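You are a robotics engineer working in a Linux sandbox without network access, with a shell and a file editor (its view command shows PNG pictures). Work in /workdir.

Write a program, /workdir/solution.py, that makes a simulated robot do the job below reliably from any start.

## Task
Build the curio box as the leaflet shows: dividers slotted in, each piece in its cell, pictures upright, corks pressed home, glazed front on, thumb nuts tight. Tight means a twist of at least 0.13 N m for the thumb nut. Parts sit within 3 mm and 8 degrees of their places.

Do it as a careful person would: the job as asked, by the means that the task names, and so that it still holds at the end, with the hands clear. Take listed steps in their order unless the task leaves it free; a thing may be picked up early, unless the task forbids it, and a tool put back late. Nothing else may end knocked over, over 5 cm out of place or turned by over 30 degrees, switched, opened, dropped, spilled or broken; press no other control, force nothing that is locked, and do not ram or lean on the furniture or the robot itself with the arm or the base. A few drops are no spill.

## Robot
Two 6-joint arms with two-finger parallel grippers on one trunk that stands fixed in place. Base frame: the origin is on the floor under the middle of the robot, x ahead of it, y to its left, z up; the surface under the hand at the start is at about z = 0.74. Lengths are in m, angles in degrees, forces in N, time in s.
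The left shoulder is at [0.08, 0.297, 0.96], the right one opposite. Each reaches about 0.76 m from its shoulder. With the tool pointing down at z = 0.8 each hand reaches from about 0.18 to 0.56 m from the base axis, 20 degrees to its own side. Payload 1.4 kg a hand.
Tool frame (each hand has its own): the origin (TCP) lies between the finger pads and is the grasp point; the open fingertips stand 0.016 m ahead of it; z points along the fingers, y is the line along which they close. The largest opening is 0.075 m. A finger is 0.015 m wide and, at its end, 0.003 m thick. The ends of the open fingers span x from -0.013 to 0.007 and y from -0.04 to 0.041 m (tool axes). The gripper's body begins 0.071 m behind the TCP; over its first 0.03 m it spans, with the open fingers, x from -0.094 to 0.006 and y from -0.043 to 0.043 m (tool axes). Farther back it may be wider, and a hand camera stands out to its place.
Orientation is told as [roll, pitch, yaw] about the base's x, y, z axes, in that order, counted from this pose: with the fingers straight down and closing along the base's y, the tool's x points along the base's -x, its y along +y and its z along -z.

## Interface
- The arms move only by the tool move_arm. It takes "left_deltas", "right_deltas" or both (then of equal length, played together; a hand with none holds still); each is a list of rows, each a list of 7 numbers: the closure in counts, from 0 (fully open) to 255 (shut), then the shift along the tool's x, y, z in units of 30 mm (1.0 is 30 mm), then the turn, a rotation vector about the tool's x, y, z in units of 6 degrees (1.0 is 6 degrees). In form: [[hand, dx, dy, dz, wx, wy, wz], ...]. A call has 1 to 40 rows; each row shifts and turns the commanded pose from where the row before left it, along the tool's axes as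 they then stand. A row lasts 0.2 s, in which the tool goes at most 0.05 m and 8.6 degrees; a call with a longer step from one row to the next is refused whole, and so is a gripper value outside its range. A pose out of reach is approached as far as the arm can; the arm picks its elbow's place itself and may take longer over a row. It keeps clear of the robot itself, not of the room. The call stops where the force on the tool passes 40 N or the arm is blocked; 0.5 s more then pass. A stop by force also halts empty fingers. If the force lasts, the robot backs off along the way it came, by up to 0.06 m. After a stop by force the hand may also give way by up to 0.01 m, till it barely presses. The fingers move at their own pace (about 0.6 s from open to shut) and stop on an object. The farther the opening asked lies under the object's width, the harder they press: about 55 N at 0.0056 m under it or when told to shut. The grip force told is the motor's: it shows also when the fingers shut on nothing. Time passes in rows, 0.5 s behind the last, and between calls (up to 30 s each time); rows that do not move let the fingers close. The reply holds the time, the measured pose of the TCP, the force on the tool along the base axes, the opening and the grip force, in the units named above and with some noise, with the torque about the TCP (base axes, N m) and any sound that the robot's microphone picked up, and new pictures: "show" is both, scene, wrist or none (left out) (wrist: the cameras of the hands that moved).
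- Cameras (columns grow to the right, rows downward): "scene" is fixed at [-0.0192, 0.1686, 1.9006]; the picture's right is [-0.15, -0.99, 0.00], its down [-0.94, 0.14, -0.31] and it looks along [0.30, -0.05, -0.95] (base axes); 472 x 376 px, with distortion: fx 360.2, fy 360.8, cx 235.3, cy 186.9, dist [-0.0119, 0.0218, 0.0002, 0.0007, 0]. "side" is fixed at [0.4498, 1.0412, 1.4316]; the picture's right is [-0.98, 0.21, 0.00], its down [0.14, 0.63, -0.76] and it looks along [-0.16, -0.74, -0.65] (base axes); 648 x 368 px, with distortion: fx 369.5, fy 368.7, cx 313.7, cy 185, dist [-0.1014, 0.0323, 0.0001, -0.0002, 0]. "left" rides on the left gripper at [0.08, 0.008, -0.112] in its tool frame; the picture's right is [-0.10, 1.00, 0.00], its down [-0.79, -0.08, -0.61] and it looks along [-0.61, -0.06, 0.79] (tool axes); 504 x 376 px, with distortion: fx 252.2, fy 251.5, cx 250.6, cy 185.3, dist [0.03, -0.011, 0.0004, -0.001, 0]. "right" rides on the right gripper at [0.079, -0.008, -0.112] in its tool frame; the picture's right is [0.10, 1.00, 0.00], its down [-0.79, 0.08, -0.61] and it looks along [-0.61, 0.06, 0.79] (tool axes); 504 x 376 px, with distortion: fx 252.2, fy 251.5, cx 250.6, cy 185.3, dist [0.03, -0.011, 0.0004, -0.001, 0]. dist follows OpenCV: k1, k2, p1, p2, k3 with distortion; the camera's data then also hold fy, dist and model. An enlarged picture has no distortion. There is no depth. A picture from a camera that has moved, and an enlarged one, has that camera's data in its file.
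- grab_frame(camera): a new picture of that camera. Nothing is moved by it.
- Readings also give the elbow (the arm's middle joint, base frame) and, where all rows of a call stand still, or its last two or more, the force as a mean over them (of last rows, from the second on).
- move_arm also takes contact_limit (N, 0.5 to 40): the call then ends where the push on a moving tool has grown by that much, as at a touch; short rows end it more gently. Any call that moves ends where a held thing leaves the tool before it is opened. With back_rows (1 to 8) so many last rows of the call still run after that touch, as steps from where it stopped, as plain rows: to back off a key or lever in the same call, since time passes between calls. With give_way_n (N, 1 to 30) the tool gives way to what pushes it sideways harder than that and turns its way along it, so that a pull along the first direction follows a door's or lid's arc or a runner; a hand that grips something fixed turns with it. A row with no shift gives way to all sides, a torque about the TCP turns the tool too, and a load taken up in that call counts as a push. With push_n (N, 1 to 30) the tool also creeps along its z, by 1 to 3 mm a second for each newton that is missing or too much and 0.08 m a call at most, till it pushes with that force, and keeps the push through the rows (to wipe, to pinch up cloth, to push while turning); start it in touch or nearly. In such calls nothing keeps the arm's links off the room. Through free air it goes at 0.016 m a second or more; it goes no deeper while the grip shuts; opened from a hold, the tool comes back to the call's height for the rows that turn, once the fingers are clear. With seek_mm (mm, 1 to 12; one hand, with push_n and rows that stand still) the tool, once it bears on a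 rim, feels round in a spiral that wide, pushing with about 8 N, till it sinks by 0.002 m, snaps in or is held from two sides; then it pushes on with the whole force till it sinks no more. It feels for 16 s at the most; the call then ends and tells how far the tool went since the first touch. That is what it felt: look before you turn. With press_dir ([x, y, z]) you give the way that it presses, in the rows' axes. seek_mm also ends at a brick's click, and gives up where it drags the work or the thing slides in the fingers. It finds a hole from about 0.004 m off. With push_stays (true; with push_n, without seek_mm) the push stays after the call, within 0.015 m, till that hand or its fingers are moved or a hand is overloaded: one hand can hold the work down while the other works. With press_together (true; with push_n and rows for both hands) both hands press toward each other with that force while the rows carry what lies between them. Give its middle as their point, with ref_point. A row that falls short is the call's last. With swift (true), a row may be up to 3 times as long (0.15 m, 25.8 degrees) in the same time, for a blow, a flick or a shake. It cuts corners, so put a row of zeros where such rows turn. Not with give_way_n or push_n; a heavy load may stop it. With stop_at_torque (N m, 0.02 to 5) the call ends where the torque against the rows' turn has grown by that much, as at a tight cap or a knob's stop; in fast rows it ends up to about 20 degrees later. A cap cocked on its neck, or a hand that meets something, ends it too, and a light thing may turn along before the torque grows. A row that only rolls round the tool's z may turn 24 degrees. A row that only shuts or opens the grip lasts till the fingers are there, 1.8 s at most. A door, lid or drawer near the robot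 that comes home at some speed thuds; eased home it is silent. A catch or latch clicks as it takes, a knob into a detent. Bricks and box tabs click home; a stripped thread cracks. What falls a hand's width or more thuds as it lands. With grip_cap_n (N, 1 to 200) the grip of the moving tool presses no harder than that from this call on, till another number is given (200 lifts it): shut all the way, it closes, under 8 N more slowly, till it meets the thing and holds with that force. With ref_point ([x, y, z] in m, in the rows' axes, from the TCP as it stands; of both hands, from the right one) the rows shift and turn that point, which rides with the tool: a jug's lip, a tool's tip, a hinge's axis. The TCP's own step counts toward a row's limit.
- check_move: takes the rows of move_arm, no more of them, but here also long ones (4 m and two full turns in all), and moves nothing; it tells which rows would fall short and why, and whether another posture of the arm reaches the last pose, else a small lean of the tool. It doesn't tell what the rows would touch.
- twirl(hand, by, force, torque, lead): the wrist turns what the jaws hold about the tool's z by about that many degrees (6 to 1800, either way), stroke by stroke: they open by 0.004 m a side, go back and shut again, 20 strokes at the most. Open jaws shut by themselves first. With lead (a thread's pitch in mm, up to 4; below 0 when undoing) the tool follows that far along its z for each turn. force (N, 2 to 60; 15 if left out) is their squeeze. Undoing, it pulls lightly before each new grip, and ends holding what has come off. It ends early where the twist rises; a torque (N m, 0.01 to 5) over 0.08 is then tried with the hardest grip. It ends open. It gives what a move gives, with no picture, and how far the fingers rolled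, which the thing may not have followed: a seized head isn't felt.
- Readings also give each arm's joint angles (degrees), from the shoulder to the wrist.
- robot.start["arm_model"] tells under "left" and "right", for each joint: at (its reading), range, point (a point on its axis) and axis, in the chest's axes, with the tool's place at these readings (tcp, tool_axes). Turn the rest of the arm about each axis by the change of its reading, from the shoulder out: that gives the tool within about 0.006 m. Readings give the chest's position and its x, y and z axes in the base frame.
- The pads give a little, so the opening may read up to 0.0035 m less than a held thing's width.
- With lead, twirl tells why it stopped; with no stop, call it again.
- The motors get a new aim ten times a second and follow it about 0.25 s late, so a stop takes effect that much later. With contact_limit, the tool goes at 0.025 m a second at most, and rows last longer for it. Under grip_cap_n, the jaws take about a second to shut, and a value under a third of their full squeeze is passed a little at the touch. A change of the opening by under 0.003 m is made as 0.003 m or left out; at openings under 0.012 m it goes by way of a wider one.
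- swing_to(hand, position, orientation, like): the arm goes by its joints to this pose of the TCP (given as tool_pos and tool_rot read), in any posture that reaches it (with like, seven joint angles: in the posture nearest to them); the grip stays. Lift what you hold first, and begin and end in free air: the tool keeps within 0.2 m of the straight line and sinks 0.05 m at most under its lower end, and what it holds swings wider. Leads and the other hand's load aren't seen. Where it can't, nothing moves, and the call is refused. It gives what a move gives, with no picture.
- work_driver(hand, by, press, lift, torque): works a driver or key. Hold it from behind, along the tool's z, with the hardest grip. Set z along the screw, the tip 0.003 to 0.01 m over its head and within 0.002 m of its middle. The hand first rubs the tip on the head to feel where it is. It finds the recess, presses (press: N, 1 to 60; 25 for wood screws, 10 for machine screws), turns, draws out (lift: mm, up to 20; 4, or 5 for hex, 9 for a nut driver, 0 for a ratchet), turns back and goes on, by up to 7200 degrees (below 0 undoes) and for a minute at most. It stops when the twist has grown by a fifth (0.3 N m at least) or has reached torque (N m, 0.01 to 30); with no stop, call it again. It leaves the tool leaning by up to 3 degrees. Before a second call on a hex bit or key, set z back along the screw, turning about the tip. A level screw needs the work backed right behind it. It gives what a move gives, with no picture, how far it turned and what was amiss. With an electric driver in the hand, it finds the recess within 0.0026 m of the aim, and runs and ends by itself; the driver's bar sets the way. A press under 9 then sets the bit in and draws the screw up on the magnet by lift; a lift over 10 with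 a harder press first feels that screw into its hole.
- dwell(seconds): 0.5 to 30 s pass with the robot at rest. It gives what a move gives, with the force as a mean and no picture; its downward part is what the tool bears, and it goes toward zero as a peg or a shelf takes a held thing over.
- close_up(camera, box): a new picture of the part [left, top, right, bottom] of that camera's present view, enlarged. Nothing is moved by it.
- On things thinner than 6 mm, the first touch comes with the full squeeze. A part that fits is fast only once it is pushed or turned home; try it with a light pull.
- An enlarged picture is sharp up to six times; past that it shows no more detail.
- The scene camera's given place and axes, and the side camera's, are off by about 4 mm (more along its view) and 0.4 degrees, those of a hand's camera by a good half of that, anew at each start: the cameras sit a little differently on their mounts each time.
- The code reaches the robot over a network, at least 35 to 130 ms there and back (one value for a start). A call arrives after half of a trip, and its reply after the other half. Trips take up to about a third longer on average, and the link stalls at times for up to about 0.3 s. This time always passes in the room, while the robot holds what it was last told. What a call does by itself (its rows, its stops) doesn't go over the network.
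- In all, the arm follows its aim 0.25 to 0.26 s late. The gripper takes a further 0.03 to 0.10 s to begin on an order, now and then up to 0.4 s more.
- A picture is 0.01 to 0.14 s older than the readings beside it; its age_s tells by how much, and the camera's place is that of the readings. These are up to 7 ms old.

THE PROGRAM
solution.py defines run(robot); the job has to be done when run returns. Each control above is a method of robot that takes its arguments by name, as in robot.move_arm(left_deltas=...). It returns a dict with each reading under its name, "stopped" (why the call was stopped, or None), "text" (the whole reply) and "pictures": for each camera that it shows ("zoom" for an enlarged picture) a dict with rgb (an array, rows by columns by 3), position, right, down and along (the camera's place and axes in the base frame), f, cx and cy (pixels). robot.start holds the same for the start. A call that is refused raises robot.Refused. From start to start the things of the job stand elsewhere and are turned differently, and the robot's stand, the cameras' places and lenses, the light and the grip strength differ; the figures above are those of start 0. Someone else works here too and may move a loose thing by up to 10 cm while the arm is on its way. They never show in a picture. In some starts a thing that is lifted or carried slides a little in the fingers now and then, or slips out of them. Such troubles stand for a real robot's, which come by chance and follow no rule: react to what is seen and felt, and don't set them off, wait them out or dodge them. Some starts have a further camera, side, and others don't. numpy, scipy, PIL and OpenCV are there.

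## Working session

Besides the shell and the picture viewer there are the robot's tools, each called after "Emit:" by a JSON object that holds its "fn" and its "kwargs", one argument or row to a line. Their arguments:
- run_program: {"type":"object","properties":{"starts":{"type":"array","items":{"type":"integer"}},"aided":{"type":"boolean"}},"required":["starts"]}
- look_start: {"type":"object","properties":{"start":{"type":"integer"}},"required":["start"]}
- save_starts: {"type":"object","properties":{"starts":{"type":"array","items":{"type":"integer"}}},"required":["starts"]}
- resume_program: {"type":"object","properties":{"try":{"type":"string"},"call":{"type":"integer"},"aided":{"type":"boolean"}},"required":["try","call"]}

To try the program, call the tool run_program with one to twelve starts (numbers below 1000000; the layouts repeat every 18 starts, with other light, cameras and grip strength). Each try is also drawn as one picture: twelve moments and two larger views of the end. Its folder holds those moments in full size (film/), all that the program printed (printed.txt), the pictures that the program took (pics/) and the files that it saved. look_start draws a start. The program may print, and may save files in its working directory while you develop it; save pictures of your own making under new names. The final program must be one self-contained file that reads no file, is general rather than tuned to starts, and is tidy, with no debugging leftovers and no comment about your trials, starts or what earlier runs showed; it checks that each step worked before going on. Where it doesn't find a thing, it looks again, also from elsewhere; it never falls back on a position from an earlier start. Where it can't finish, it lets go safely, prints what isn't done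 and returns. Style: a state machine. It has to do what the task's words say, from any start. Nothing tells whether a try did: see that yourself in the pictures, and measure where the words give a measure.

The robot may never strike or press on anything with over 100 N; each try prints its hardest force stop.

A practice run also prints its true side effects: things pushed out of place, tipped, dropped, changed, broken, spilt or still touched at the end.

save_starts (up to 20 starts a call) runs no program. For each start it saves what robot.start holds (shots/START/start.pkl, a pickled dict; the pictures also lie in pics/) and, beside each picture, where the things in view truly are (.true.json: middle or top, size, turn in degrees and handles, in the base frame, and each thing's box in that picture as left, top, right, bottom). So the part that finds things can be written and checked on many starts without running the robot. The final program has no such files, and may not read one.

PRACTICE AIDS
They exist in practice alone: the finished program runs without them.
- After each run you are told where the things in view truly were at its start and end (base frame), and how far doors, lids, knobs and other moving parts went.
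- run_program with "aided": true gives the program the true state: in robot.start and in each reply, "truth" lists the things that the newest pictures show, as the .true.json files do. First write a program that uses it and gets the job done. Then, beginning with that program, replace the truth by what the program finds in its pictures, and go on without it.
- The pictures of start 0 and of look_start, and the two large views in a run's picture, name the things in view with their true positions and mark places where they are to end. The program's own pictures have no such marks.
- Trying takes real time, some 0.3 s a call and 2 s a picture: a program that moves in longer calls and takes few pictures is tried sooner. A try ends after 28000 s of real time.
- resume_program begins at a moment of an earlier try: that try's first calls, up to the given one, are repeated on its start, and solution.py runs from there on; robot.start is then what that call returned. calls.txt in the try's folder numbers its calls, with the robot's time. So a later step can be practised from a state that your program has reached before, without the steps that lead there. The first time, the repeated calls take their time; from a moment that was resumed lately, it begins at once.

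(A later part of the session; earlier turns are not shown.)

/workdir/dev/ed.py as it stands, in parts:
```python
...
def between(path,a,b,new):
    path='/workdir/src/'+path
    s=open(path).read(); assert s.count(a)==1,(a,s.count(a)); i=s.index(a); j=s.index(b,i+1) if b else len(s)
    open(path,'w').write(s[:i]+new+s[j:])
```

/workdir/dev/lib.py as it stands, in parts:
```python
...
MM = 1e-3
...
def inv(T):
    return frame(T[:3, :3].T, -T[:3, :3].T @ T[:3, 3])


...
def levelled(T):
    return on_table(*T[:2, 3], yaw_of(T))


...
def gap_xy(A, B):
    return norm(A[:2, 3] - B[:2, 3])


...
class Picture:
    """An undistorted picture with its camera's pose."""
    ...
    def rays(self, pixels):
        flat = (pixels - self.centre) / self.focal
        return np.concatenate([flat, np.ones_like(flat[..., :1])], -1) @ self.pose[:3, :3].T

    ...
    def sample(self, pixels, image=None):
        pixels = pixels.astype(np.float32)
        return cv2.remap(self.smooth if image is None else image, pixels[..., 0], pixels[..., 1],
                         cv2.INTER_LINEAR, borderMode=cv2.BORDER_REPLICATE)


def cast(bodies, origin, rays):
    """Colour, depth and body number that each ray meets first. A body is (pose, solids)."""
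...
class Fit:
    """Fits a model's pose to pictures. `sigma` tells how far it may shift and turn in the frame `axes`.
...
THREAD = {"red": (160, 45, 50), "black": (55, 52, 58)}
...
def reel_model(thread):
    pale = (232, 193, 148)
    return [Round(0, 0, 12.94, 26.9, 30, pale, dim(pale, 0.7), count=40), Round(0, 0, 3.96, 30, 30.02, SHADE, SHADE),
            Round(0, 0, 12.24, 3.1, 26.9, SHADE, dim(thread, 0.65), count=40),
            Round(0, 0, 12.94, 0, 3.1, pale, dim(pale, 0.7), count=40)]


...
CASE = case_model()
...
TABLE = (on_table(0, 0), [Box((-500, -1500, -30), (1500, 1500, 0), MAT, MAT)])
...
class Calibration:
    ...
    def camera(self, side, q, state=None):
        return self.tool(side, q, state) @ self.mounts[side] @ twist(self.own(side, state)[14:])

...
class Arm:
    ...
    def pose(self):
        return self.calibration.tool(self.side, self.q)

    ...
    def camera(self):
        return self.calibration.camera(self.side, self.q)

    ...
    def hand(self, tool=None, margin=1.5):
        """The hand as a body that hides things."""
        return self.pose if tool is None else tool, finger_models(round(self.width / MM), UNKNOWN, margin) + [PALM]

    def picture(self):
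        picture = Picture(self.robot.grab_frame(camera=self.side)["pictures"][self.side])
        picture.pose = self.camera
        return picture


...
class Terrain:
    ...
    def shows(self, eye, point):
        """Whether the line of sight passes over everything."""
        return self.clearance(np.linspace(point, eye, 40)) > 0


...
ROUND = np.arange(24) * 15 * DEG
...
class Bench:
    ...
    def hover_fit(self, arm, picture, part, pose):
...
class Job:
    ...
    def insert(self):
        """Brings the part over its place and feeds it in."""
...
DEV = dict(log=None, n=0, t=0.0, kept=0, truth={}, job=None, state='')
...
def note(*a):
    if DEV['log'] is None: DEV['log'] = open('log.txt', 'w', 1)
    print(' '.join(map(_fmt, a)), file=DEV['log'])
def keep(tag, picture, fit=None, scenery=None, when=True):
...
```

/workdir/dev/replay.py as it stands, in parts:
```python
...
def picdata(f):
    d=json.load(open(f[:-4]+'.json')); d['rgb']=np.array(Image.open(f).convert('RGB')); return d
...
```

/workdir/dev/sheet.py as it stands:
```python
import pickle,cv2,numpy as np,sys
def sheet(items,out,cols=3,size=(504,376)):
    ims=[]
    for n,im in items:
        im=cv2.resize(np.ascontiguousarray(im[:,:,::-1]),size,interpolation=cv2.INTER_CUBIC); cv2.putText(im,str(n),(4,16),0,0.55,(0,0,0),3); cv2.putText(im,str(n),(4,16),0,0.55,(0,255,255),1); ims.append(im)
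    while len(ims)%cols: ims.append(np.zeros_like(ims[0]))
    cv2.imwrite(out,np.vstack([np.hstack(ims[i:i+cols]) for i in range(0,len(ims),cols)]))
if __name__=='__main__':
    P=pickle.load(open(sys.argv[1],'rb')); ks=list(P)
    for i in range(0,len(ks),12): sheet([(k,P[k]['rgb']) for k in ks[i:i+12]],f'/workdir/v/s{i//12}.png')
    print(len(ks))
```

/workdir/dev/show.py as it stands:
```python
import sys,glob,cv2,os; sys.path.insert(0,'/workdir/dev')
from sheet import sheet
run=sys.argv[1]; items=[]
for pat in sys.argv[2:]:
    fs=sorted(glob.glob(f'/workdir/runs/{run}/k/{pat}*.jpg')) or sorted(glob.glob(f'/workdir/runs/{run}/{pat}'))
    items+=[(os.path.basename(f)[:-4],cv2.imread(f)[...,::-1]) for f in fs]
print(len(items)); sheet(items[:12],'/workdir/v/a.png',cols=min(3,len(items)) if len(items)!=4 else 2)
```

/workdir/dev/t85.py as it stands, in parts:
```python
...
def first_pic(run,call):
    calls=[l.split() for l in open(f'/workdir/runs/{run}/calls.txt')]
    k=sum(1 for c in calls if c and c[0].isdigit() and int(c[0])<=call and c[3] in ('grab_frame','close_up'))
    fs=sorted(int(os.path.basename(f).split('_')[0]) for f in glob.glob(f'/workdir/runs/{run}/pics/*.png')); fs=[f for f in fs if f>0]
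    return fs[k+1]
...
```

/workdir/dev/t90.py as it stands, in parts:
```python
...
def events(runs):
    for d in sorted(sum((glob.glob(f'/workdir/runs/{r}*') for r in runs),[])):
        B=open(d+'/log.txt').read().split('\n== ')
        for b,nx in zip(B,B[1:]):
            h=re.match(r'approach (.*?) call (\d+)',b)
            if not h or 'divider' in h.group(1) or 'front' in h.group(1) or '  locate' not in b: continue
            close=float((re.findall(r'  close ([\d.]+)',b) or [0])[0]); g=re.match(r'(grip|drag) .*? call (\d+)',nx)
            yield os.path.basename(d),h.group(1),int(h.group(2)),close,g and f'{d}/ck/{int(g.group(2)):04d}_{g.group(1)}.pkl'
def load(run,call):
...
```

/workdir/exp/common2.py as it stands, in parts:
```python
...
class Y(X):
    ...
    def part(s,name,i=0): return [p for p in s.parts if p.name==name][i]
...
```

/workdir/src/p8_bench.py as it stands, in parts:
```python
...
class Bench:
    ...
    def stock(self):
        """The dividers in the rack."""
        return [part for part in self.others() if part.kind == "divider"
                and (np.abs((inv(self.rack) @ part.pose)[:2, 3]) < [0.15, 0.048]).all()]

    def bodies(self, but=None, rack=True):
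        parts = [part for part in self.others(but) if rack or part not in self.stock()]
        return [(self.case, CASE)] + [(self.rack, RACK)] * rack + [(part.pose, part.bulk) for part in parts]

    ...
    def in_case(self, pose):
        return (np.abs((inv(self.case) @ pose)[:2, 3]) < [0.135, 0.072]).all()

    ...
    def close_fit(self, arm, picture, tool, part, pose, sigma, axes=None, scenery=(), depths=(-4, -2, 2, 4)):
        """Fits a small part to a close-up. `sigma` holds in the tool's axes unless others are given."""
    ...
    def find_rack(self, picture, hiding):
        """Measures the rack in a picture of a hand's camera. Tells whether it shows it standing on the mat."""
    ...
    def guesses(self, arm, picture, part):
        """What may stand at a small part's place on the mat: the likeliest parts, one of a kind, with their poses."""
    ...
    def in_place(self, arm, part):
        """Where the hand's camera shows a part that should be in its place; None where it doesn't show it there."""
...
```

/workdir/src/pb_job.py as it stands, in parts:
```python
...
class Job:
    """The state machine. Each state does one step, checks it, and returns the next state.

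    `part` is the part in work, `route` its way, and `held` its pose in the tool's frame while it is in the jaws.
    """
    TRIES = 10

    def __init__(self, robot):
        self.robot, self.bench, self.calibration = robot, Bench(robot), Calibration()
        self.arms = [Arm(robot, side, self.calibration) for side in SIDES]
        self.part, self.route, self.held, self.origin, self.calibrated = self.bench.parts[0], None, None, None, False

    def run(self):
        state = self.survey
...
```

```bash
cd /workdir; grep -h "locate .* reel {" runs/0[45]*/log.txt | cut -c1-70 | sort | head -60; cd dev; python3 show.py 050_start54 057 058
```

```text
  locate black reel {black reel: 0.82} [-1.5 -3.0 0.0 | 0.0 0.0 0.0]
  locate black reel {black reel: 0.88} [0.0 -1.5 0.0 | 0.0 0.0 0.0]
  locate black reel {black reel: 0.89} [-1.5 -0.0 0.0 | 0.0 0.0 0.0]
  locate black reel {black reel: 0.89} [-1.5 -1.5 0.0 | 0.0 0.0 0.0]
  locate black reel {black reel: 0.89} [-1.5 0.0 0.0 | 0.0 0.0 0.0]
  locate black reel {black reel: 0.90} [-1.5 -3.0 0.0 | 0.0 0.0 0.0]
  locate black reel {black reel: 0.90} [-1.5 -9.0 0.0 | 0.0 0.0 0.0]
  locate black reel {black reel: 0.90} [-1.5 0.0 0.0 | 0.0 0.0 0.0]
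  locate black reel {black reel: 0.90} [-1.5 0.0 0.0 | 0.0 0.0 0.0]
  locate black reel {black reel: 0.90} [0.0 -1.5 0.0 | 0.0 0.0 0.0]
  locate black reel {black reel: 0.91} [-0.0 -1.5 0.0 | 0.0 0.0 0.0]
  locate black reel {black reel: 0.91} [-1.5 -3.0 -0.0 | 0.0 0.0 0.0]
  locate black reel {black reel: 0.91} [-1.5 -3.0 0.0 | 0.0 0.0 0.0]
  locate black reel {black reel: 0.91} [-3.0 0.0 0.0 | 0.0 0.0 0.0]
  locate black reel {black reel: 0.91} [0.0 -1.5 0.0 | 0.0 0.0 0.0]
  locate black reel {black reel: 0.91} [0.7 1.3 0.0 | 0.0 0.0 0.0]
  locate black reel {black reel: 0.92} [-1.5 -1.5 0.0 | 0.0 0.0 0.0]
  locate black reel {black reel: 0.93} [0.0 -4.5 0.0 | 0.0 0.0 0.0]
  locate red reel {red reel: 0.51, black reel: 0.93} [0.0 0.0 0.0 | 0.
  locate red reel {red reel: 0.81, black reel: 0.71} [0.0 0.0 0.0 | 0.
  locate red reel {red reel: 0.82, black reel: 0.74} [-1.5 -3.0 0.0 | 
  locate red reel {red reel: 0.82, black reel: 0.74} [0.0 -3.0 0.0 | 0
  locate red reel {red reel: 0.82, black reel: 0.75} [-1.5 0.0 0.0 | 0
  locate red reel {red reel: 0.83, black reel: 0.75} [0.0 0.0 0.0 | 0.
  locate red reel {red reel: 0.83, black reel: 0.76} [-1.5 -0.0 0.0 | 
  locate red reel {red reel: 0.83, black reel: 0.77} [0.0 0.0 0.0 | 0.
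  locate red reel {red reel: 0.84, black reel: 0.70} [-1.5 1.5 0.0 | 0
  locate red reel {red reel: 0.84, black reel: 0.72} [0.0 -3.0 0.0 | 0
  locate red reel {red reel: 0.85, black reel: 0.69} [-1.5 -4.5 0.0 | 
  locate red reel {red reel: 0.86, black reel: 0.71} [-3.0 -0.0 0.0 | 
  locate red reel {red reel: 0.88, black reel: 0.67} [0.0 -9.0 0.0 | 0
  locate red reel {red reel: 0.88, black reel: 0.69} [1.5 3.0 0.0 | 0.
  locate red reel {red reel: 0.88, black reel: 0.70} [-0.0 -1.5 0.0 | 
  locate red reel {red reel: 0.89, black reel: 0.68} [1.5 -4.5 0.0 | 0
  locate red reel {red reel: 0.89, black reel: 0.69} [1.5 1.5 0.0 | 0.
  locate red reel {red reel: 0.90, black reel: 0.67} [0.0 -3.0 0.0 | 0
5
```

View /workdir/v/a.png

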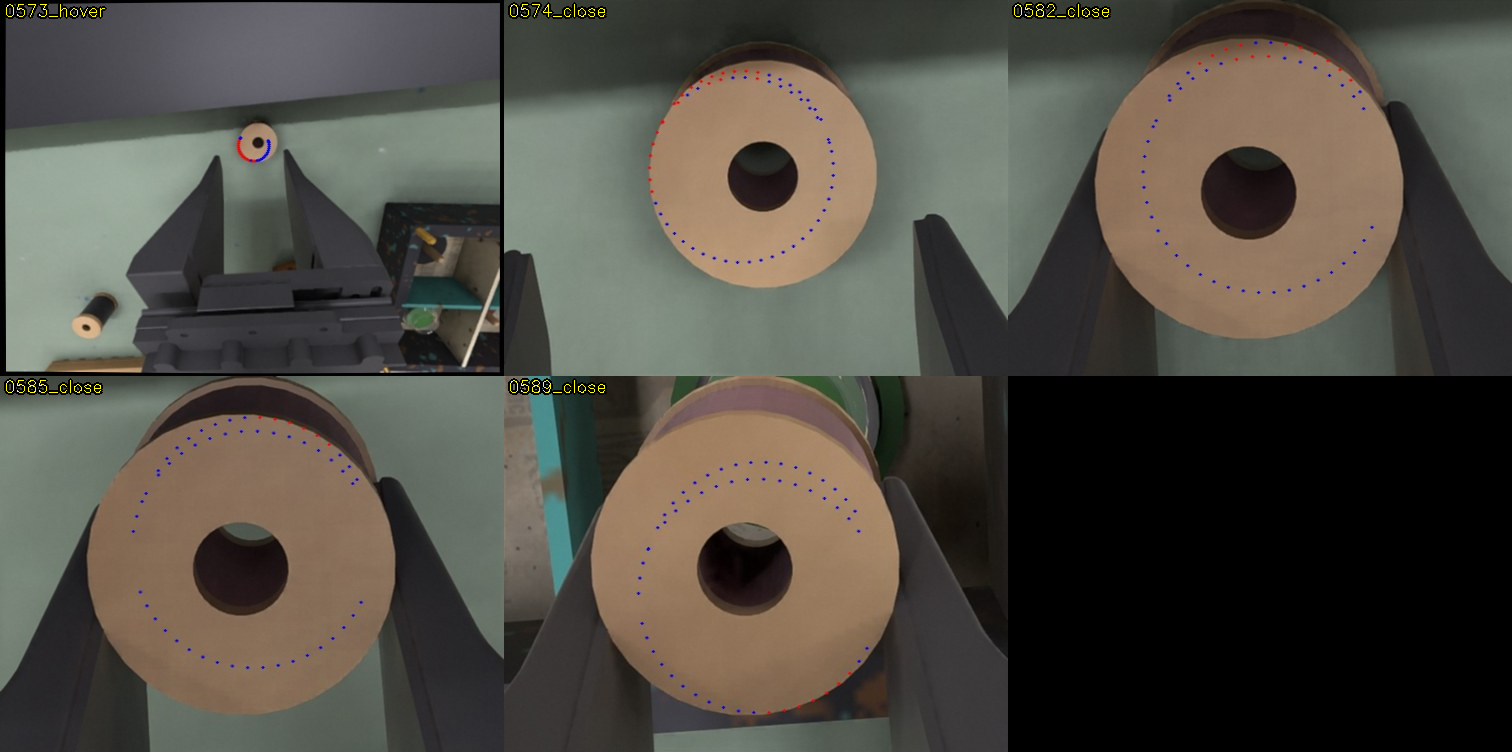

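```bash
cd /workdir; cat >> src/p7_survey.py <<'E'


def read_reel(picture, pose):
    """The name of the reel at this pose, by whether its thread is redder than its flange; None if no thread shows."""
    pixels = np.stack(np.meshgrid(*(np.arange(2.0, size - 2, 4) for size in picture.size)), -1)
    flange, _, thread, _ = model = reel_model(THREAD["red"])
    shown = cast([(pose, model)], picture.pose[:3, 3], picture.rays(pixels).reshape(-1, 3))[0].reshape(*pixels.shape[:2], 3)
    masks = [cv2.erode((shown == colour).all(-1).astype(np.uint8), np.ones((2, 2))) > 0 for colour in (thread.side, flange.top)]
    if masks[0].sum() < 10:
        return None
    colours = [np.median(picture.sample(pixels)[mask], axis=0) + 3 for mask in masks]
    note("  thread", masks[0].sum(), colours, np.log(colours[0][0] / colours[0][1] / colours[1][0] * colours[1][1]))  #D
    return "red reel" if colours[0][0] / colours[0][1] > colours[1][0] / colours[1][1] else "black reel"
E
bash dev/build.sh; cd dev; cat > t92.py <<'E'
from t90 import *
import io
for run,name,call,close,nx in events(sys.argv[1:]):
    if 'reel' not in name and (run,call)!=('050_start54',570) or not nx: continue
    try: job,arm,p=load(run,call)
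    except Exception as e: continue
    z=Picture(picdata(glob.glob(f'/workdir/runs/{run}/pics/{first_pic(run,call):03d}_zoom.png')[0])); z.pose=p.pose@inv(p.told)@z.told
    d=pickle.load(open(nx,'rb')); ref=d['parts'][d['part']]['pose']; DEV['log']=io.StringIO()
    if 'reel' not in name:
        reel=next(q for q in job.bench.parts if q.kind=='reel'); ref=job.bench.hover_fit(arm,p,reel,levelled(ref)).pose
    print(run[-7:],name,read_reel(z,ref),DEV['log'].getvalue().strip())
E
python3 t92.py 04 05 03 2>&1 | tail -50
```

```text
Traceback (most recent call last):
  File "/workdir/dev/t92.py", line 3, in <module>
    for run,name,call,close,nx in events(sys.argv[1:]):
                                  ~~~~~~^^^^^^^^^^^^^^
  File "/workdir/dev/t90.py", line 5, in events
    B=open(d+'/log.txt').read().split('\n== ')
      ~~~~^^^^^^^^^^^^^^
FileNotFoundError: [Errno 2] No such file or directory: '/workdir/runs/034_start6/log.txt'
```

```bash
cd /workdir/dev; ls -d ../runs/04* | cut -d/ -f3 | cut -c1-3 | uniq -c | tr '\n' ' '; python3 t92.py 04 05 2>&1 | tail -50
```

```text
      1 040       4 041       2 042      12 043      12 044 Traceback (most recent call last):
  File "/workdir/dev/t92.py", line 3, in <module>
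    for run,name,call,close,nx in events(sys.argv[1:]):
                                  ~~~~~~^^^^^^^^^^^^^^
  File "/workdir/dev/t90.py", line 5, in events
    B=open(d+'/log.txt').read().split('\n== ')
      ~~~~^^^^^^^^^^^^^^
FileNotFoundError: [Errno 2] No such file or directory: '/workdir/runs/040_start4/log.txt'
```

```bash
cd /workdir/dev; ls ../runs | tr '\n' ' ' | cut -c1-1500; echo; python3 t92.py 043 044 05 2>&1 | tail -50
```

```text
002_start9 003_start11 004_start11 005_start10 005_start4 005_start9 006_start9 007_start5 008_start5 009_start11 009_start13 010_start11 011_start10 012_start4 013_start4 014_start11 015_start11 016_start11 017_start11 018_start11 019_start11 020_start11 021_start11 022_start11 023_start11 024_start11 025_start11 026_start11 027_start11 028_start11 029_start11 030_start11 031_start0 031_start1 031_start2 031_start3 031_start4 031_start5 031_start6 031_start7 031_start8 032_start12 032_start13 032_start14 032_start15 032_start16 032_start17 032_start9 033_start10 033_start11 033_start13 033_start6 034_start6 035_start6 036_start1 036_start12 036_start13 036_start16 036_start17 036_start3 036_start5 036_start6 036_start7 036_start9 037_start16 038_start16 039_start1 039_start12 039_start14 039_start16 039_start17 039_start3 039_start4 039_start5 039_start7 039_start9 040_start4 041_start1 041_start16 041_start17 041_start4 042_start17 042_start4 043_start18 043_start19 043_start20 043_start21 043_start22 043_start23 043_start25 043_start26 043_start27 043_start30 043_start34 043_start35 044_start36 044_start37 044_start38 044_start39 044_start41 044_start42 044_start44 044_start46 044_start47 044_start49 044_start50 044_start51 050_start47 050_start54 050_start57 050_start58 050_start59 050_start60 050_start61 050_start64 050_start66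 050_start67 050_start68 050_start69 

start19 red reel red reel thread 1288 ([74.8 34.9 33.3] [137.3 106.4 80.1]) 0.51
start19 black reel black reel thread 894 ([64.3 60.7 60.2] [178.7 144.1 108.6]) -0.16
start20 red reel red reel thread 1100 ([68.6 35.8 31.8] [128.3 96.7 66.7]) 0.37
start20 black reel black reel thread 903 ([40.2 37.1 33.7] [121.9 93.8 65.0]) -0.18
start21 red reel red reel thread 1081 ([94.7 53.7 50.4] [137.4 110.7 80.2]) 0.35
start21 black reel black reel thread 995 ([57.0 56.2 53.7] [175.9 147.2 106.7]) -0.16
start25 red reel red reel thread 1523 ([60.4 27.8 27.1] [130.6 106.3 80.6]) 0.57
start25 black reel black reel thread 1294 ([33.3 32.8 33.2] [140.1 115.3 87.2]) -0.18
start26 red reel red reel thread 1256 ([47.5 23.1 21.2] [122.8 98.3 71.3]) 0.50
start26 black reel black reel thread 800 ([59.4 57.5 55.1] [212.5 176.4 131.3]) -0.15
start27 red reel red reel thread 1101 ([89.4 48.0 44.9] [155.6 117.2 81.2]) 0.34
start27 black reel black reel thread 1066 ([61.9 56.9 52.9] [181.6 142.6 102.0]) -0.16
start30 red reel red reel thread 1551 ([76.6 28.4 24.7] [185.5 129.3 91.4]) 0.63
start30 black reel black reel thread 1229 ([50.4 41.2 37.5] [171.2 119.9 84.4]) -0.15
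start34 red reel red reel thread 1254 ([85.7 44.1 43.8] [141.2 113.9 90.3]) 0.45
start34 black reel black reel thread 1053 ([54.5 53.2 54.9] [151.9 125.2 99.4]) -0.17
start35 red reel red reel thread 1583 ([62.0 26.1 25.1] [129.2 105.6 80.9]) 0.67
start35 black reel black reel thread 1078 ([52.9 53.9 54.9] [151.0 129.2 100.7]) -0.18
start47 red reel red reel thread 1120 ([60.0 32.0 28.6] [112.9 89.1 62.9]) 0.39
start47 black reel black reel thread 884 ([64.3 61.6 58.2] [218.3 180.2 133.3]) -0.15
start54 cork red reel hover 1.00 56 [-4.2 1.3 -0.0 | -0.0 -0.0 0.0]
  thread 14 ([40.8 31.4 27.2] [173.3 143.3 115.1]) 0.07
start59 red reel red reel thread 1562 ([77.9 32.0 27.3] [154.7 116.0 81.6]) 0.60
start59 black reel black reel thread 1096 ([55.8 50.5 46.3] [184.4 143.6 99.3]) -0.15
start61 red reel red reel thread 1526 ([50.3 21.4 20.7] [115.9 93.0 70.3]) 0.63
start61 black reel black reel thread 1344 ([25.0 24.4 24.9] [113.4 92.7 70.0]) -0.17
start64 red reel red reel thread 1100 ([68.9 32.4 26.7] [109.1 76.3 48.8]) 0.40
start64 black reel black reel thread 1286 ([49.9 42.9 38.0] [146.6 107.0 72.3]) -0.17
start66 red reel red reel thread 1509 ([68.1 29.5 27.6] [145.6 116.0 86.0]) 0.61
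start66 black reel black reel thread 1248 ([44.0 42.6 40.9] [146.1 118.5 88.2]) -0.18
start67 red reel red reel thread 1072 ([63.2 35.2 32.7] [118.7 96.7 72.3]) 0.38
start67 black reel black reel thread 1545 ([29.7 29.1 28.7] [128.3 108.4 84.6]) -0.15
start68 red reel red reel thread 1084 ([104.8 58.0 55.1] [165.4 134.4 99.2]) 0.38
start68 black reel black reel thread 679 ([74.6 73.2 70.6] [241.6 204.1 155.3]) -0.15
start68 black reel black reel thread 1079 ([52.8 49.7 46.0] [186.4 147.4 104.0]) -0.17
start69 red reel red reel thread 1109 ([91.5 52.2 48.8] [174.4 140.6 101.7]) 0.35
start69 black reel black reel thread 844 ([78.7 76.2 73.0] [247.5 209.0 157.7]) -0.14
```

```bash
cd /workdir; cat > /tmp/e3.py <<'E'
import sys; sys.path.insert(0,'dev')
from ed import *
between('p8_bench.py','    def hover_fit(','    def in_place(','''    def hover_fit(self, arm, picture, part, pose):
        scenery = [TABLE, arm.hand()] + (self.bodies(part) if not part.small or self.in_case(pose) else [(self.case, CASE)])
        sigma = [0.002 if part.kind == "divider" else 0.006, 0.006, 0.001, 0.002, 0.002, 1e-4 if part.turns is ROUND else 0.05]
        fit = Fit([picture], pose, part.solids, scenery, sigma, reach=16 if part.kind == "front" else 6)
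        note("  hover", fit.score, fit.count, inv(pose) @ fit.pose)  #D
        keep("hover", picture, fit, scenery, fit.score < 0.4)  #D
        return fit

    def verify(self, arm, picture, part, guesses):
        """The best fit of a small part to a close-up, from these guesses at its pose."""
        rough = sorted((self.hover_fit(arm, picture, part, pose) for pose in guesses), key=lambda fit: -fit.score)
        tried, fits = [], []
        for pose in [fit.pose for fit in rough] + guesses[:1]:
            if all(fit.score < 0.7 and gap_xy(pose, other) > 1.5 * MM for fit, other in zip(fits, tried)):
                tried.append(pose)
                fits.append(self.close_fit(arm, picture, arm.pose, part, pose, [0.003] * 3 + [0.002, 0.002, 1e-4 if part.turns is ROUND else 0.03],
                                           np.eye(3), self.bodies(part) if self.in_case(pose) else ()))
                note("  close", fits[-1].score, fits[-1].count, inv(pose) @ fits[-1].pose)  #D
        return max(fits, key=lambda fit: fit.score)

    def locate(self, arm, part):
        """Measures a part with the hand's camera. Returns the part that it turns out to be, or None where it shows none."""
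        picture = arm.picture()
        if not part.small:
            if part in self.stock() and not self.find_rack(picture, [arm.hand()]):
                return None
            fit = self.hover_fit(arm, picture, part, part.pose)
            if fit.score < 0.4:
                return None
            part.pose = fit.pose
            return part
        inside = self.in_case(part.pose)
        for found, guess in [(part, part.pose)] if inside else self.guesses(arm, picture, part):
            fit = self.verify(arm, picture, found, [guess] + [levelled(part.pose)] * (not inside and found.kind != "block"))
            if fit.score > (0.45 if found.kind == "block" else 0.55):
                if found.kind == "reel":
                    name = read_reel(fit.views[0].picture, fit.pose)
                    found = next((reel for reel in self.parts if reel.name == name and not reel.placed), found)
                self.checked.append((fit.pose, found.name))
                part.pose, found.pose = found.pose, fit.pose
                return found
        return None

''')
E
python3 /tmp/e3.py && bash dev/build.sh && python3 dev/names.py | grep -v "unused local"; grep -n "pose, found.pose" src/p8_bench.py; cat dev/config.json
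```

```text
unused globals ['run']
attrs? ['RUSAGE_SELF', '_asdict', '_replace', 'as_euler', 'as_rotvec', 'equations', 'format_exc', 'from_matrix', 'getrusage', 'grab_frame', 'group', 'lru_cache', 'move_arm', 'process_time', 'query', 'ru_maxrss', 'suppress', 'swing_to', 'vertices']
unused methods []
277:                part.pose, found.pose = found.pose, fit.pose
{"max": 120}
```

```bash
cd /workdir; for d in runs/03[1-9]* runs/04* runs/05*; do f=$d/log.txt; [ -f $f ] || f=$d/printed.txt; n=$(grep -c -i -e "left the" -e "slipped" -e "thud" $f); [ "$n" != 0 ] && { echo "## $d"; grep -i -e "left the" -e "slipped" -e "thud" $f | cut -c1-170 | head -4; }; done 2>/dev/null | head -70
```

```text
## runs/036_start1
    TEXT 408 heard: thud
    TEXT 409 heard: thud, thud, thud, thud
    TEXT 418 stopped in row 7 (right hand): the held thing left the tool; the commanded pose is now the measured one
TROUBLE short divider the right arm stopped: stopped in row 7 (right hand): the held thing left the tool; the commanded pose is now the measured one
## runs/036_start3
    TEXT 217 heard: thud, thud
## runs/036_start5
    TEXT 72 stopped in row 7 (right hand): the held thing left the tool; the commanded pose is now the measured one
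TROUBLE long divider the right arm stopped: stopped in row 7 (right hand): the held thing left the tool; the commanded pose is now the measured one
## runs/036_start7
    TEXT 211 stopped in row 2 (left hand): the held thing left the tool; the commanded pose is now the measured one
TROUBLE short divider the left arm stopped: stopped in row 2 (left hand): the held thing left the tool; the commanded pose is now the measured one
## runs/039_start16
    TEXT 509 stopped in row 6 (right hand): the held thing left the tool; the commanded pose is now the measured one
TROUBLE blue jar the right arm stopped: stopped in row 6 (right hand): the held thing left the tool; the commanded pose is now the measured one
## runs/043_start34
    TEXT 1716 stopped in row 6 (right hand): the held thing left the tool; the commanded pose is now the measured one
TROUBLE thumb nut the right arm stopped: stopped in row 6 (right hand): the held thing left the tool; the commanded pose is now the measured one
## runs/050_start59
    TEXT 950 stopped in row 5 (left hand): the held thing left the tool; the commanded pose is now the measured one
TROUBLE glazed front the left arm stopped: stopped in row 5 (left hand): the held thing left the tool; the commanded pose is now the measured one
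```

```bash
cd /workdir; for x in "036_start5 72" "036_start7 211" "039_start16 509" "043_start34 1716" "050_start59 950"; do set -- $x; echo "## $1"; grep -v -e kept -e "head pan" runs/$1/log.txt | grep -B7 -A9 "TEXT $2 stopped" | cut -c1-150; grep -B2 -A1 "^$2 " runs/$1/moves.txt | cut -c1-150; done
```

```text
## 036_start5
  rack truth (([641.0 -260.0 23.0] 4) ([606.0 -181.0 22.0] 0) ([609.0 -341.0 22.0] 0) ([574.0 -261.0 22.0] 0))
  lift [-2.5 -0.4 0.6] 4.00 10.00 [3.1 -0.1 1.5] (([640.0 -260.0 23.0] 7) ([606.0 -181.0 22.0] 0) ([609.0 -341.0 22.0] 0) ([574.0 -261.0 22.0] 0))
  lift [-2.7 0.9 1.4] 4.00 9.70 [0.0 0.1 -1.6] (([640.0 -260.0 23.0] 7) ([606.0 -181.0 23.0] 0) ([609.0 -341.0 23.0] 0) ([574.0 -261.0 22.0] 0))
  lift [-3.6 -1.7 3.6] 4.00 8.40 [-5.3 -0.1 -1.3] (([639.0 -260.0 25.0] 8) ([606.0 -181.0 24.0] 2) ([609.0 -341.0 24.0] 2) ([573.0 -261.0 23.0] 2))
  lift [-3.2 1.5 20.0] 4.00 8.90 [-2.9 0.4 -1.0] (([640.0 -259.0 37.0] 11) ([608.0 -181.0 23.0] 2) ([610.0 -341.0 23.0] 2) ([575.0 -262.0 23.0] 2))
  firm 4.00 (([640.0 -259.0 37.0] 11) ([607.0 -181.0 22.0] 0) ([610.0 -341.0 22.0] 0) ([574.0 -262.0 22.0] 0))
== insert long divider call 71 t 95 cpu 12 mem 249
    TEXT 72 stopped in row 7 (right hand): the held thing left the tool; the commanded pose is now the measured one
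TROUBLE long divider the right arm stopped: stopped in row 7 (right hand): the held thing left the tool; the commanded pose is now the measured one
== recover long divider call 72 t 97 cpu 13 mem 249
== survey long divider call 72 t 97 cpu 13 mem 249
find_case 0.86 0.79 [-0.9 -2.2 -0.0 | 0.0 -0.0 1.0] [-0.1 0.0 -0.0 | 0.0 -0.0 -0.0]
assign 15 () [0.7 0.8 0.8]
== search long divider call 91 t 104 cpu 16 mem 255
== choose long divider call 91 t 104 cpu 16 mem 255
== survey long divider call 91 t 104 cpu 16 mem 255
find_case 0.87 0.79 [-0.9 -2.2 -0.0 | 0.0 -0.0 1.0] [0.0 0.0 -0.0 | 0.0 -0.0 0.0]
69 r 1 c255 200 p [638.5 -288.8 72.9] lag [10.5 -0.6 16.2] q [-3.5 55.8 0.0 65.7 36.1 59.8 -99.6] F [-0.5 0.8 -1.7] w 4.0 9.0
71 r 2 c255  p [633.8 -284.6 100.8] lag [7.4 -6.4 8.9] q [-3.3 53.6 0.0 62.9 42.3 59.1 -99.5] F [8.8 -0.9 -1.2] w 3.6 6.8
72 r 10 c255  p [607.9 -114.9 151.5] lag [-107.6 180.8 -16.5] q [17.1 57.1 0.0 42.6 57.2 70.4 -73.6] F [-0.4 -0.3 0.9] w 0.0 38.7
73 r 24 c255  p [102.5 -558.6 248.8] lag [-7.3 1.9 6.3] q [-78.2 7.5 0.0 94.7 78.0 92.7 -4.4] F [0.9 -3.8 2.3] w 0.0 39.0
## 036_start7
== grip short divider call 200 t 206 cpu 28 mem 235
  at grip [-0.0 -0.2 0.1 | 0.2 0.1 0.1] [-2.4 1.7 -0.8]
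  rack truth (([645.0 -224.0 22.0] 0) ([614.0 -143.0 22.0] 0))
  shut 8.60 4.20 [-1.8 1.4 1.7 | -0.3 -0.1 0.1] [-4.4 3.5 0.8]
  rack truth (([648.0 -225.0 23.0] 1) ([617.0 -144.0 23.0] 2))
  lift [-1.5 -1.4 2.5] 6.20 8.00 [7.1 -6.5 -2.8] (([648.0 -226.0 23.0] 1) ([616.0 -144.0 23.0] 9))
  lift [-1.2 -0.4 3.0] 5.90 6.30 [-6.6 5.6 -0.5] (([648.0 -225.0 22.0] 0) ([616.0 -144.0 23.0] 7))
    TEXT 211 stopped in row 2 (left hand): the held thing left the tool; the commanded pose is now the measured one
TROUBLE short divider the left arm stopped: stopped in row 2 (left hand): the held thing left the tool; the commanded pose is now the measured one
== recover short divider call 211 t 215 cpu 28 mem 235
== survey short divider call 213 t 216 cpu 28 mem 235
find_case 0.86 0.94 [1.2 0.6 -0.0 | -0.0 0.0 0.0] [0.0 0.0 -0.0 | -0.0 0.0 0.0]
assign 19 () [0.8 0.8 0.9]
== search short divider call 226 t 225 cpu 31 mem 240
== choose short divider call 226 t 225 cpu 31 mem 240
  route [661.8 -221.7] None
== survey short divider call 227 t 225 cpu 32 mem 240
207 l 1 c255  p [604.7 -117.7 55.8] lag [-0.3 4.0 -1.9] q [43.3 77.7 0.0 37.9 16.2 100.9 -62.7] F [7.1 -6.5 -2.8] w 6.2 8.0
209 l 1 c255  p [605.1 -116.8 56.2] lag [0.9 4.4 3.1] q [43.2 77.8 0.0 37.6 16.8 100.5 -63.2] F [-6.6 5.6 -0.5] w 5.9 6.3
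211 l 2 c255  p [607.1 -114.6 68.0] lag [-0.1 2.6 1.4] q [43.1 77.7 0.0 34.9 20.0 101.3 -63.0] F [1.0 -0.3 0.4] w 0.0 23.6
212 l 1 c214  p [606.8 -114.8 67.5] lag [0.3 0.2 0.5] q [43.1 77.7 0.0 34.9 20.0 101.2 -63.1] F [-0.1 0.5 0.4] w 12.0 0.0
## 039_start16
  locate blue jar {blue jar: 0.88, red jar: 0.27, green jar: 0.00} [7.5 -4.6 0.0 | 0.0 0.0 0.0]
  hover 1.00 54 [-2.4 -1.4 0.3 | 0.0 -0.0 -0.0]
  close 0.81 166 [1.4 1.0 -0.4 | -0.0 0.1 -0.0]
== grip blue jar call 494 t 487 cpu 70 mem 241
  at grip [4.3 1.8 2.5 | -0.3 0.6 0.2] [3.7 -0.6 -0.1]
  shut 23.90 36.40 [4.2 2.2 1.5 | -0.3 0.6 0.2] [0.0 -0.1 -0.2]
  held 0.35 101 [0.4 0.5 -0.5 | 0.0 -0.0 -0.0] ideal [-3.8 0.5 -2.1 | 0.0 -0.6 -0.1]
    TEXT 509 stopped in row 6 (right hand): the held thing left the tool; the commanded pose is now the measured one
TROUBLE blue jar the right arm stopped: stopped in row 6 (right hand): the held thing left the tool; the commanded pose is now the measured one
== recover blue jar call 509 t 501 cpu 70 mem 241
== survey blue jar call 511 t 504 cpu 70 mem 241
find_case 0.79 0.74 [-2.2 0.4 -0.0 | 0.0 0.0 -0.0] [-0.0 0.0 -0.0 | 0.0 0.0 -0.0]
assign 15 () [0.8 0.8 0.9]
== choose blue jar call 527 t 510 cpu 73 mem 255
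  route [727.5 -367.5] (16.53 stage right 48.00 -8.17 0.00 [360.0 30.0])
== approach blue jar call 528 t 510 cpu 74 mem 255
  locate blue jar {blue jar: 0.88, red jar: 0.10, green jar: 0.02} [-9.0 -4.5 0.0 | 0.0 0.0 0.0]
505 r 1 c112  p [712.4 -360.2 6.8] lag [0.8 0.5 4.8] q [-8.9 85.5 0.0 24.5 29.8 71.3 -16.0] F [3.7 -0.6 -0.1] w 42.2 0.0
506 r 1 c255 40 p [711.6 -360.0 7.5] lag [1.6 0.3 4.1] q [-9.0 84.3 0.0 26.8 28.5 71.2 -15.9] F [0.0 -0.1 -0.2] w 23.9 36.4
509 r 6 c255  p [704.8 -361.1 44.2] lag [-5.5 1.8 -4.6] q [-9.2 82.3 0.0 21.5 37.8 71.1 -15.8] F [-1.8 1.1 0.9] w 5.3 0.1
510 r 1 c196  p [705.0 -358.4 42.0] lag [-0.2 -2.7 2.2] q [-8.9 82.5 0.0 21.6 37.8 71.1 -15.9] F [5.6 -1.3 -2.1] w 17.5 0.1
## 043_start34
assign 3 () [1.0 1.0]
== choose thumb nut call 1706 t 1806 cpu 186 mem 242
== screw thumb nut call 1706 t 1806 cpu 186 mem 242
  stroke 2.00 120.00 [303.8 403.0 -492.1 | 72.1 6.5 144.3]
  nut 53.10 51.42 0.26 [-0.3 -0.9 -1.7 | 0.0 -0.0 0.0] tool [1.3 1.4 2.3 | -0.4 -0.0 0.2] (0.55 335)
TROUBLE thumb nut the jaws have missed the nut
== finish thumb nut call 1715 t 1820 cpu 187 mem 242
    TEXT 1716 stopped in row 6 (right hand): the held thing left the tool; the commanded pose is now the measured one
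TROUBLE thumb nut the right arm stopped: stopped in row 6 (right hand): the held thing left the tool; the commanded pose is now the measured one
1714 r 1 c146  p [563.0 -114.0 66.2] lag [5.4 -1.7 1.0] q [12.6 63.2 0.0 50.8 54.1 51.8 -62.7] F [-0.1 0.9 -1.1] w 32.0 0.0
1715 r 1 c255 200 p [563.9 -114.0 66.3] lag [4.5 -1.7 0.9] q [12.6 63.2 0.0 50.8 53.9 51.8 -62.7] F [-0.8 -0.1 0.6] w 4.0 57.1
1716 r 23 c255  p [553.8 -327.1 129.0] lag [-443.7 -257.0 130.7] q [-9.3 48.9 0.0 61.4 57.3 60.5 -48.4] F [-1.8 0.5 -1.1] w 0.0 43.8
## 050_start59
  route [430.5 419.2] (2.96 insert left 20.00 3.76 0.00 [496.8 93.6])
== approach glazed front call 941 t 948 cpu 84 mem 251
  hover 0.90 210 [-2.6 -1.3 0.6 | 0.0 0.1 -0.0]
== grip glazed front call 944 t 954 cpu 85 mem 251
  at grip [-0.6 -0.1 -0.2 | 0.2 0.0 -0.2] [3.4 0.7 -1.0]
  shut 19.00 50.30 [-0.8 0.6 0.9 | -0.0 0.1 -0.2] [-0.5 -0.7 1.4]
== insert glazed front call 949 t 960 cpu 85 mem 251
    TEXT 950 stopped in row 5 (left hand): the held thing left the tool; the commanded pose is now the measured one
TROUBLE glazed front the left arm stopped: stopped in row 5 (left hand): the held thing left the tool; the commanded pose is now the measured one
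== recover glazed front call 950 t 962 cpu 85 mem 251
  in step True [-1.1 0.5 0.9 | -0.4 -0.1 0.1]
== survey glazed front call 953 t 967 cpu 85 mem 251
find_case 0.78 0.76 [0.4 -1.3 0.0 | -0.0 0.0 0.2] [-1.3 1.4 0.0 | -0.0 0.0 0.2]
assign 4 () [1.0 1.0 1.0]
== choose glazed front call 967 t 967 cpu 88 mem 252
  route [432.0 392.2] (2.83 insert left 20.00 -3.76 0.00 [498.2 94.9])
== approach glazed front call 968 t 967 cpu 88 mem 252
948 l 1 c255 200 p [431.3 420.7 28.9] lag [-0.9 0.5 -1.7] q [-15.9 36.1 0.0 106.9 29.8 109.1 74.9] F [-0.5 -0.7 1.4] w 19.0 50.3
949 l 6 c255  p [428.1 418.7 77.9] lag [4.2 0.9 8.5] q [-15.8 30.2 0.0 103.4 40.2 109.0 74.9] F [0.8 -0.1 -2.8] w 19.0 49.7
950 l 28 c255  p [446.3 363.0 104.3] lag [48.9 -270.1 32.3] q [-8.7 30.3 0.0 96.5 45.2 102.7 49.8] F [-0.5 0.3 0.3] w 0.0 36.9
951 l 2 c255  p [445.5 362.8 151.8] lag [1.1 0.3 2.5] q [-8.7 27.1 0.0 90.0 55.1 102.7 49.9] F [-0.3 0.6 -1.8] w 0.0 37.4
```

```bash
cd /workdir; sed -i 's/    TRIES = 10/    TRIES = 12/' src/pb_job.py; bash dev/build.sh; cp -r src src_ctx14b; cat dev/stat.py
```

```text
import sys,re,glob,collections
import numpy as np
# stat.py RUN... : calls and failures per state and kind
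S=collections.defaultdict(list)
for run in sys.argv[1:]:
  for d in sorted(glob.glob(f'/workdir/runs/{run}*')):
    try: L=open(d+'/log.txt').read().split('\n== ')
    except: continue
    H=[re.match(r'(?:== )?(\w+) (.*) call (\d+)',b) for b in L]
    for b,h,nx in zip(L,H,H[1:]):
        if h and nx:
            name=h.group(2); kind=name if 'divider' in name else name.split()[-1]
            S[h.group(1),kind].append((int(nx.group(3))-int(h.group(3)),'TROUBLE' in b))
for (st,k),v in sorted(S.items()):
    v=np.array(v)
    if v[:,0].sum()>150 or v[:,1].sum(): print(f'{st:10s} {k:14s} n {len(v):3d} fail {v[:,1].sum():3d} calls mean {v[:,0].mean():.0f} total {v[:,0].sum()}')
```

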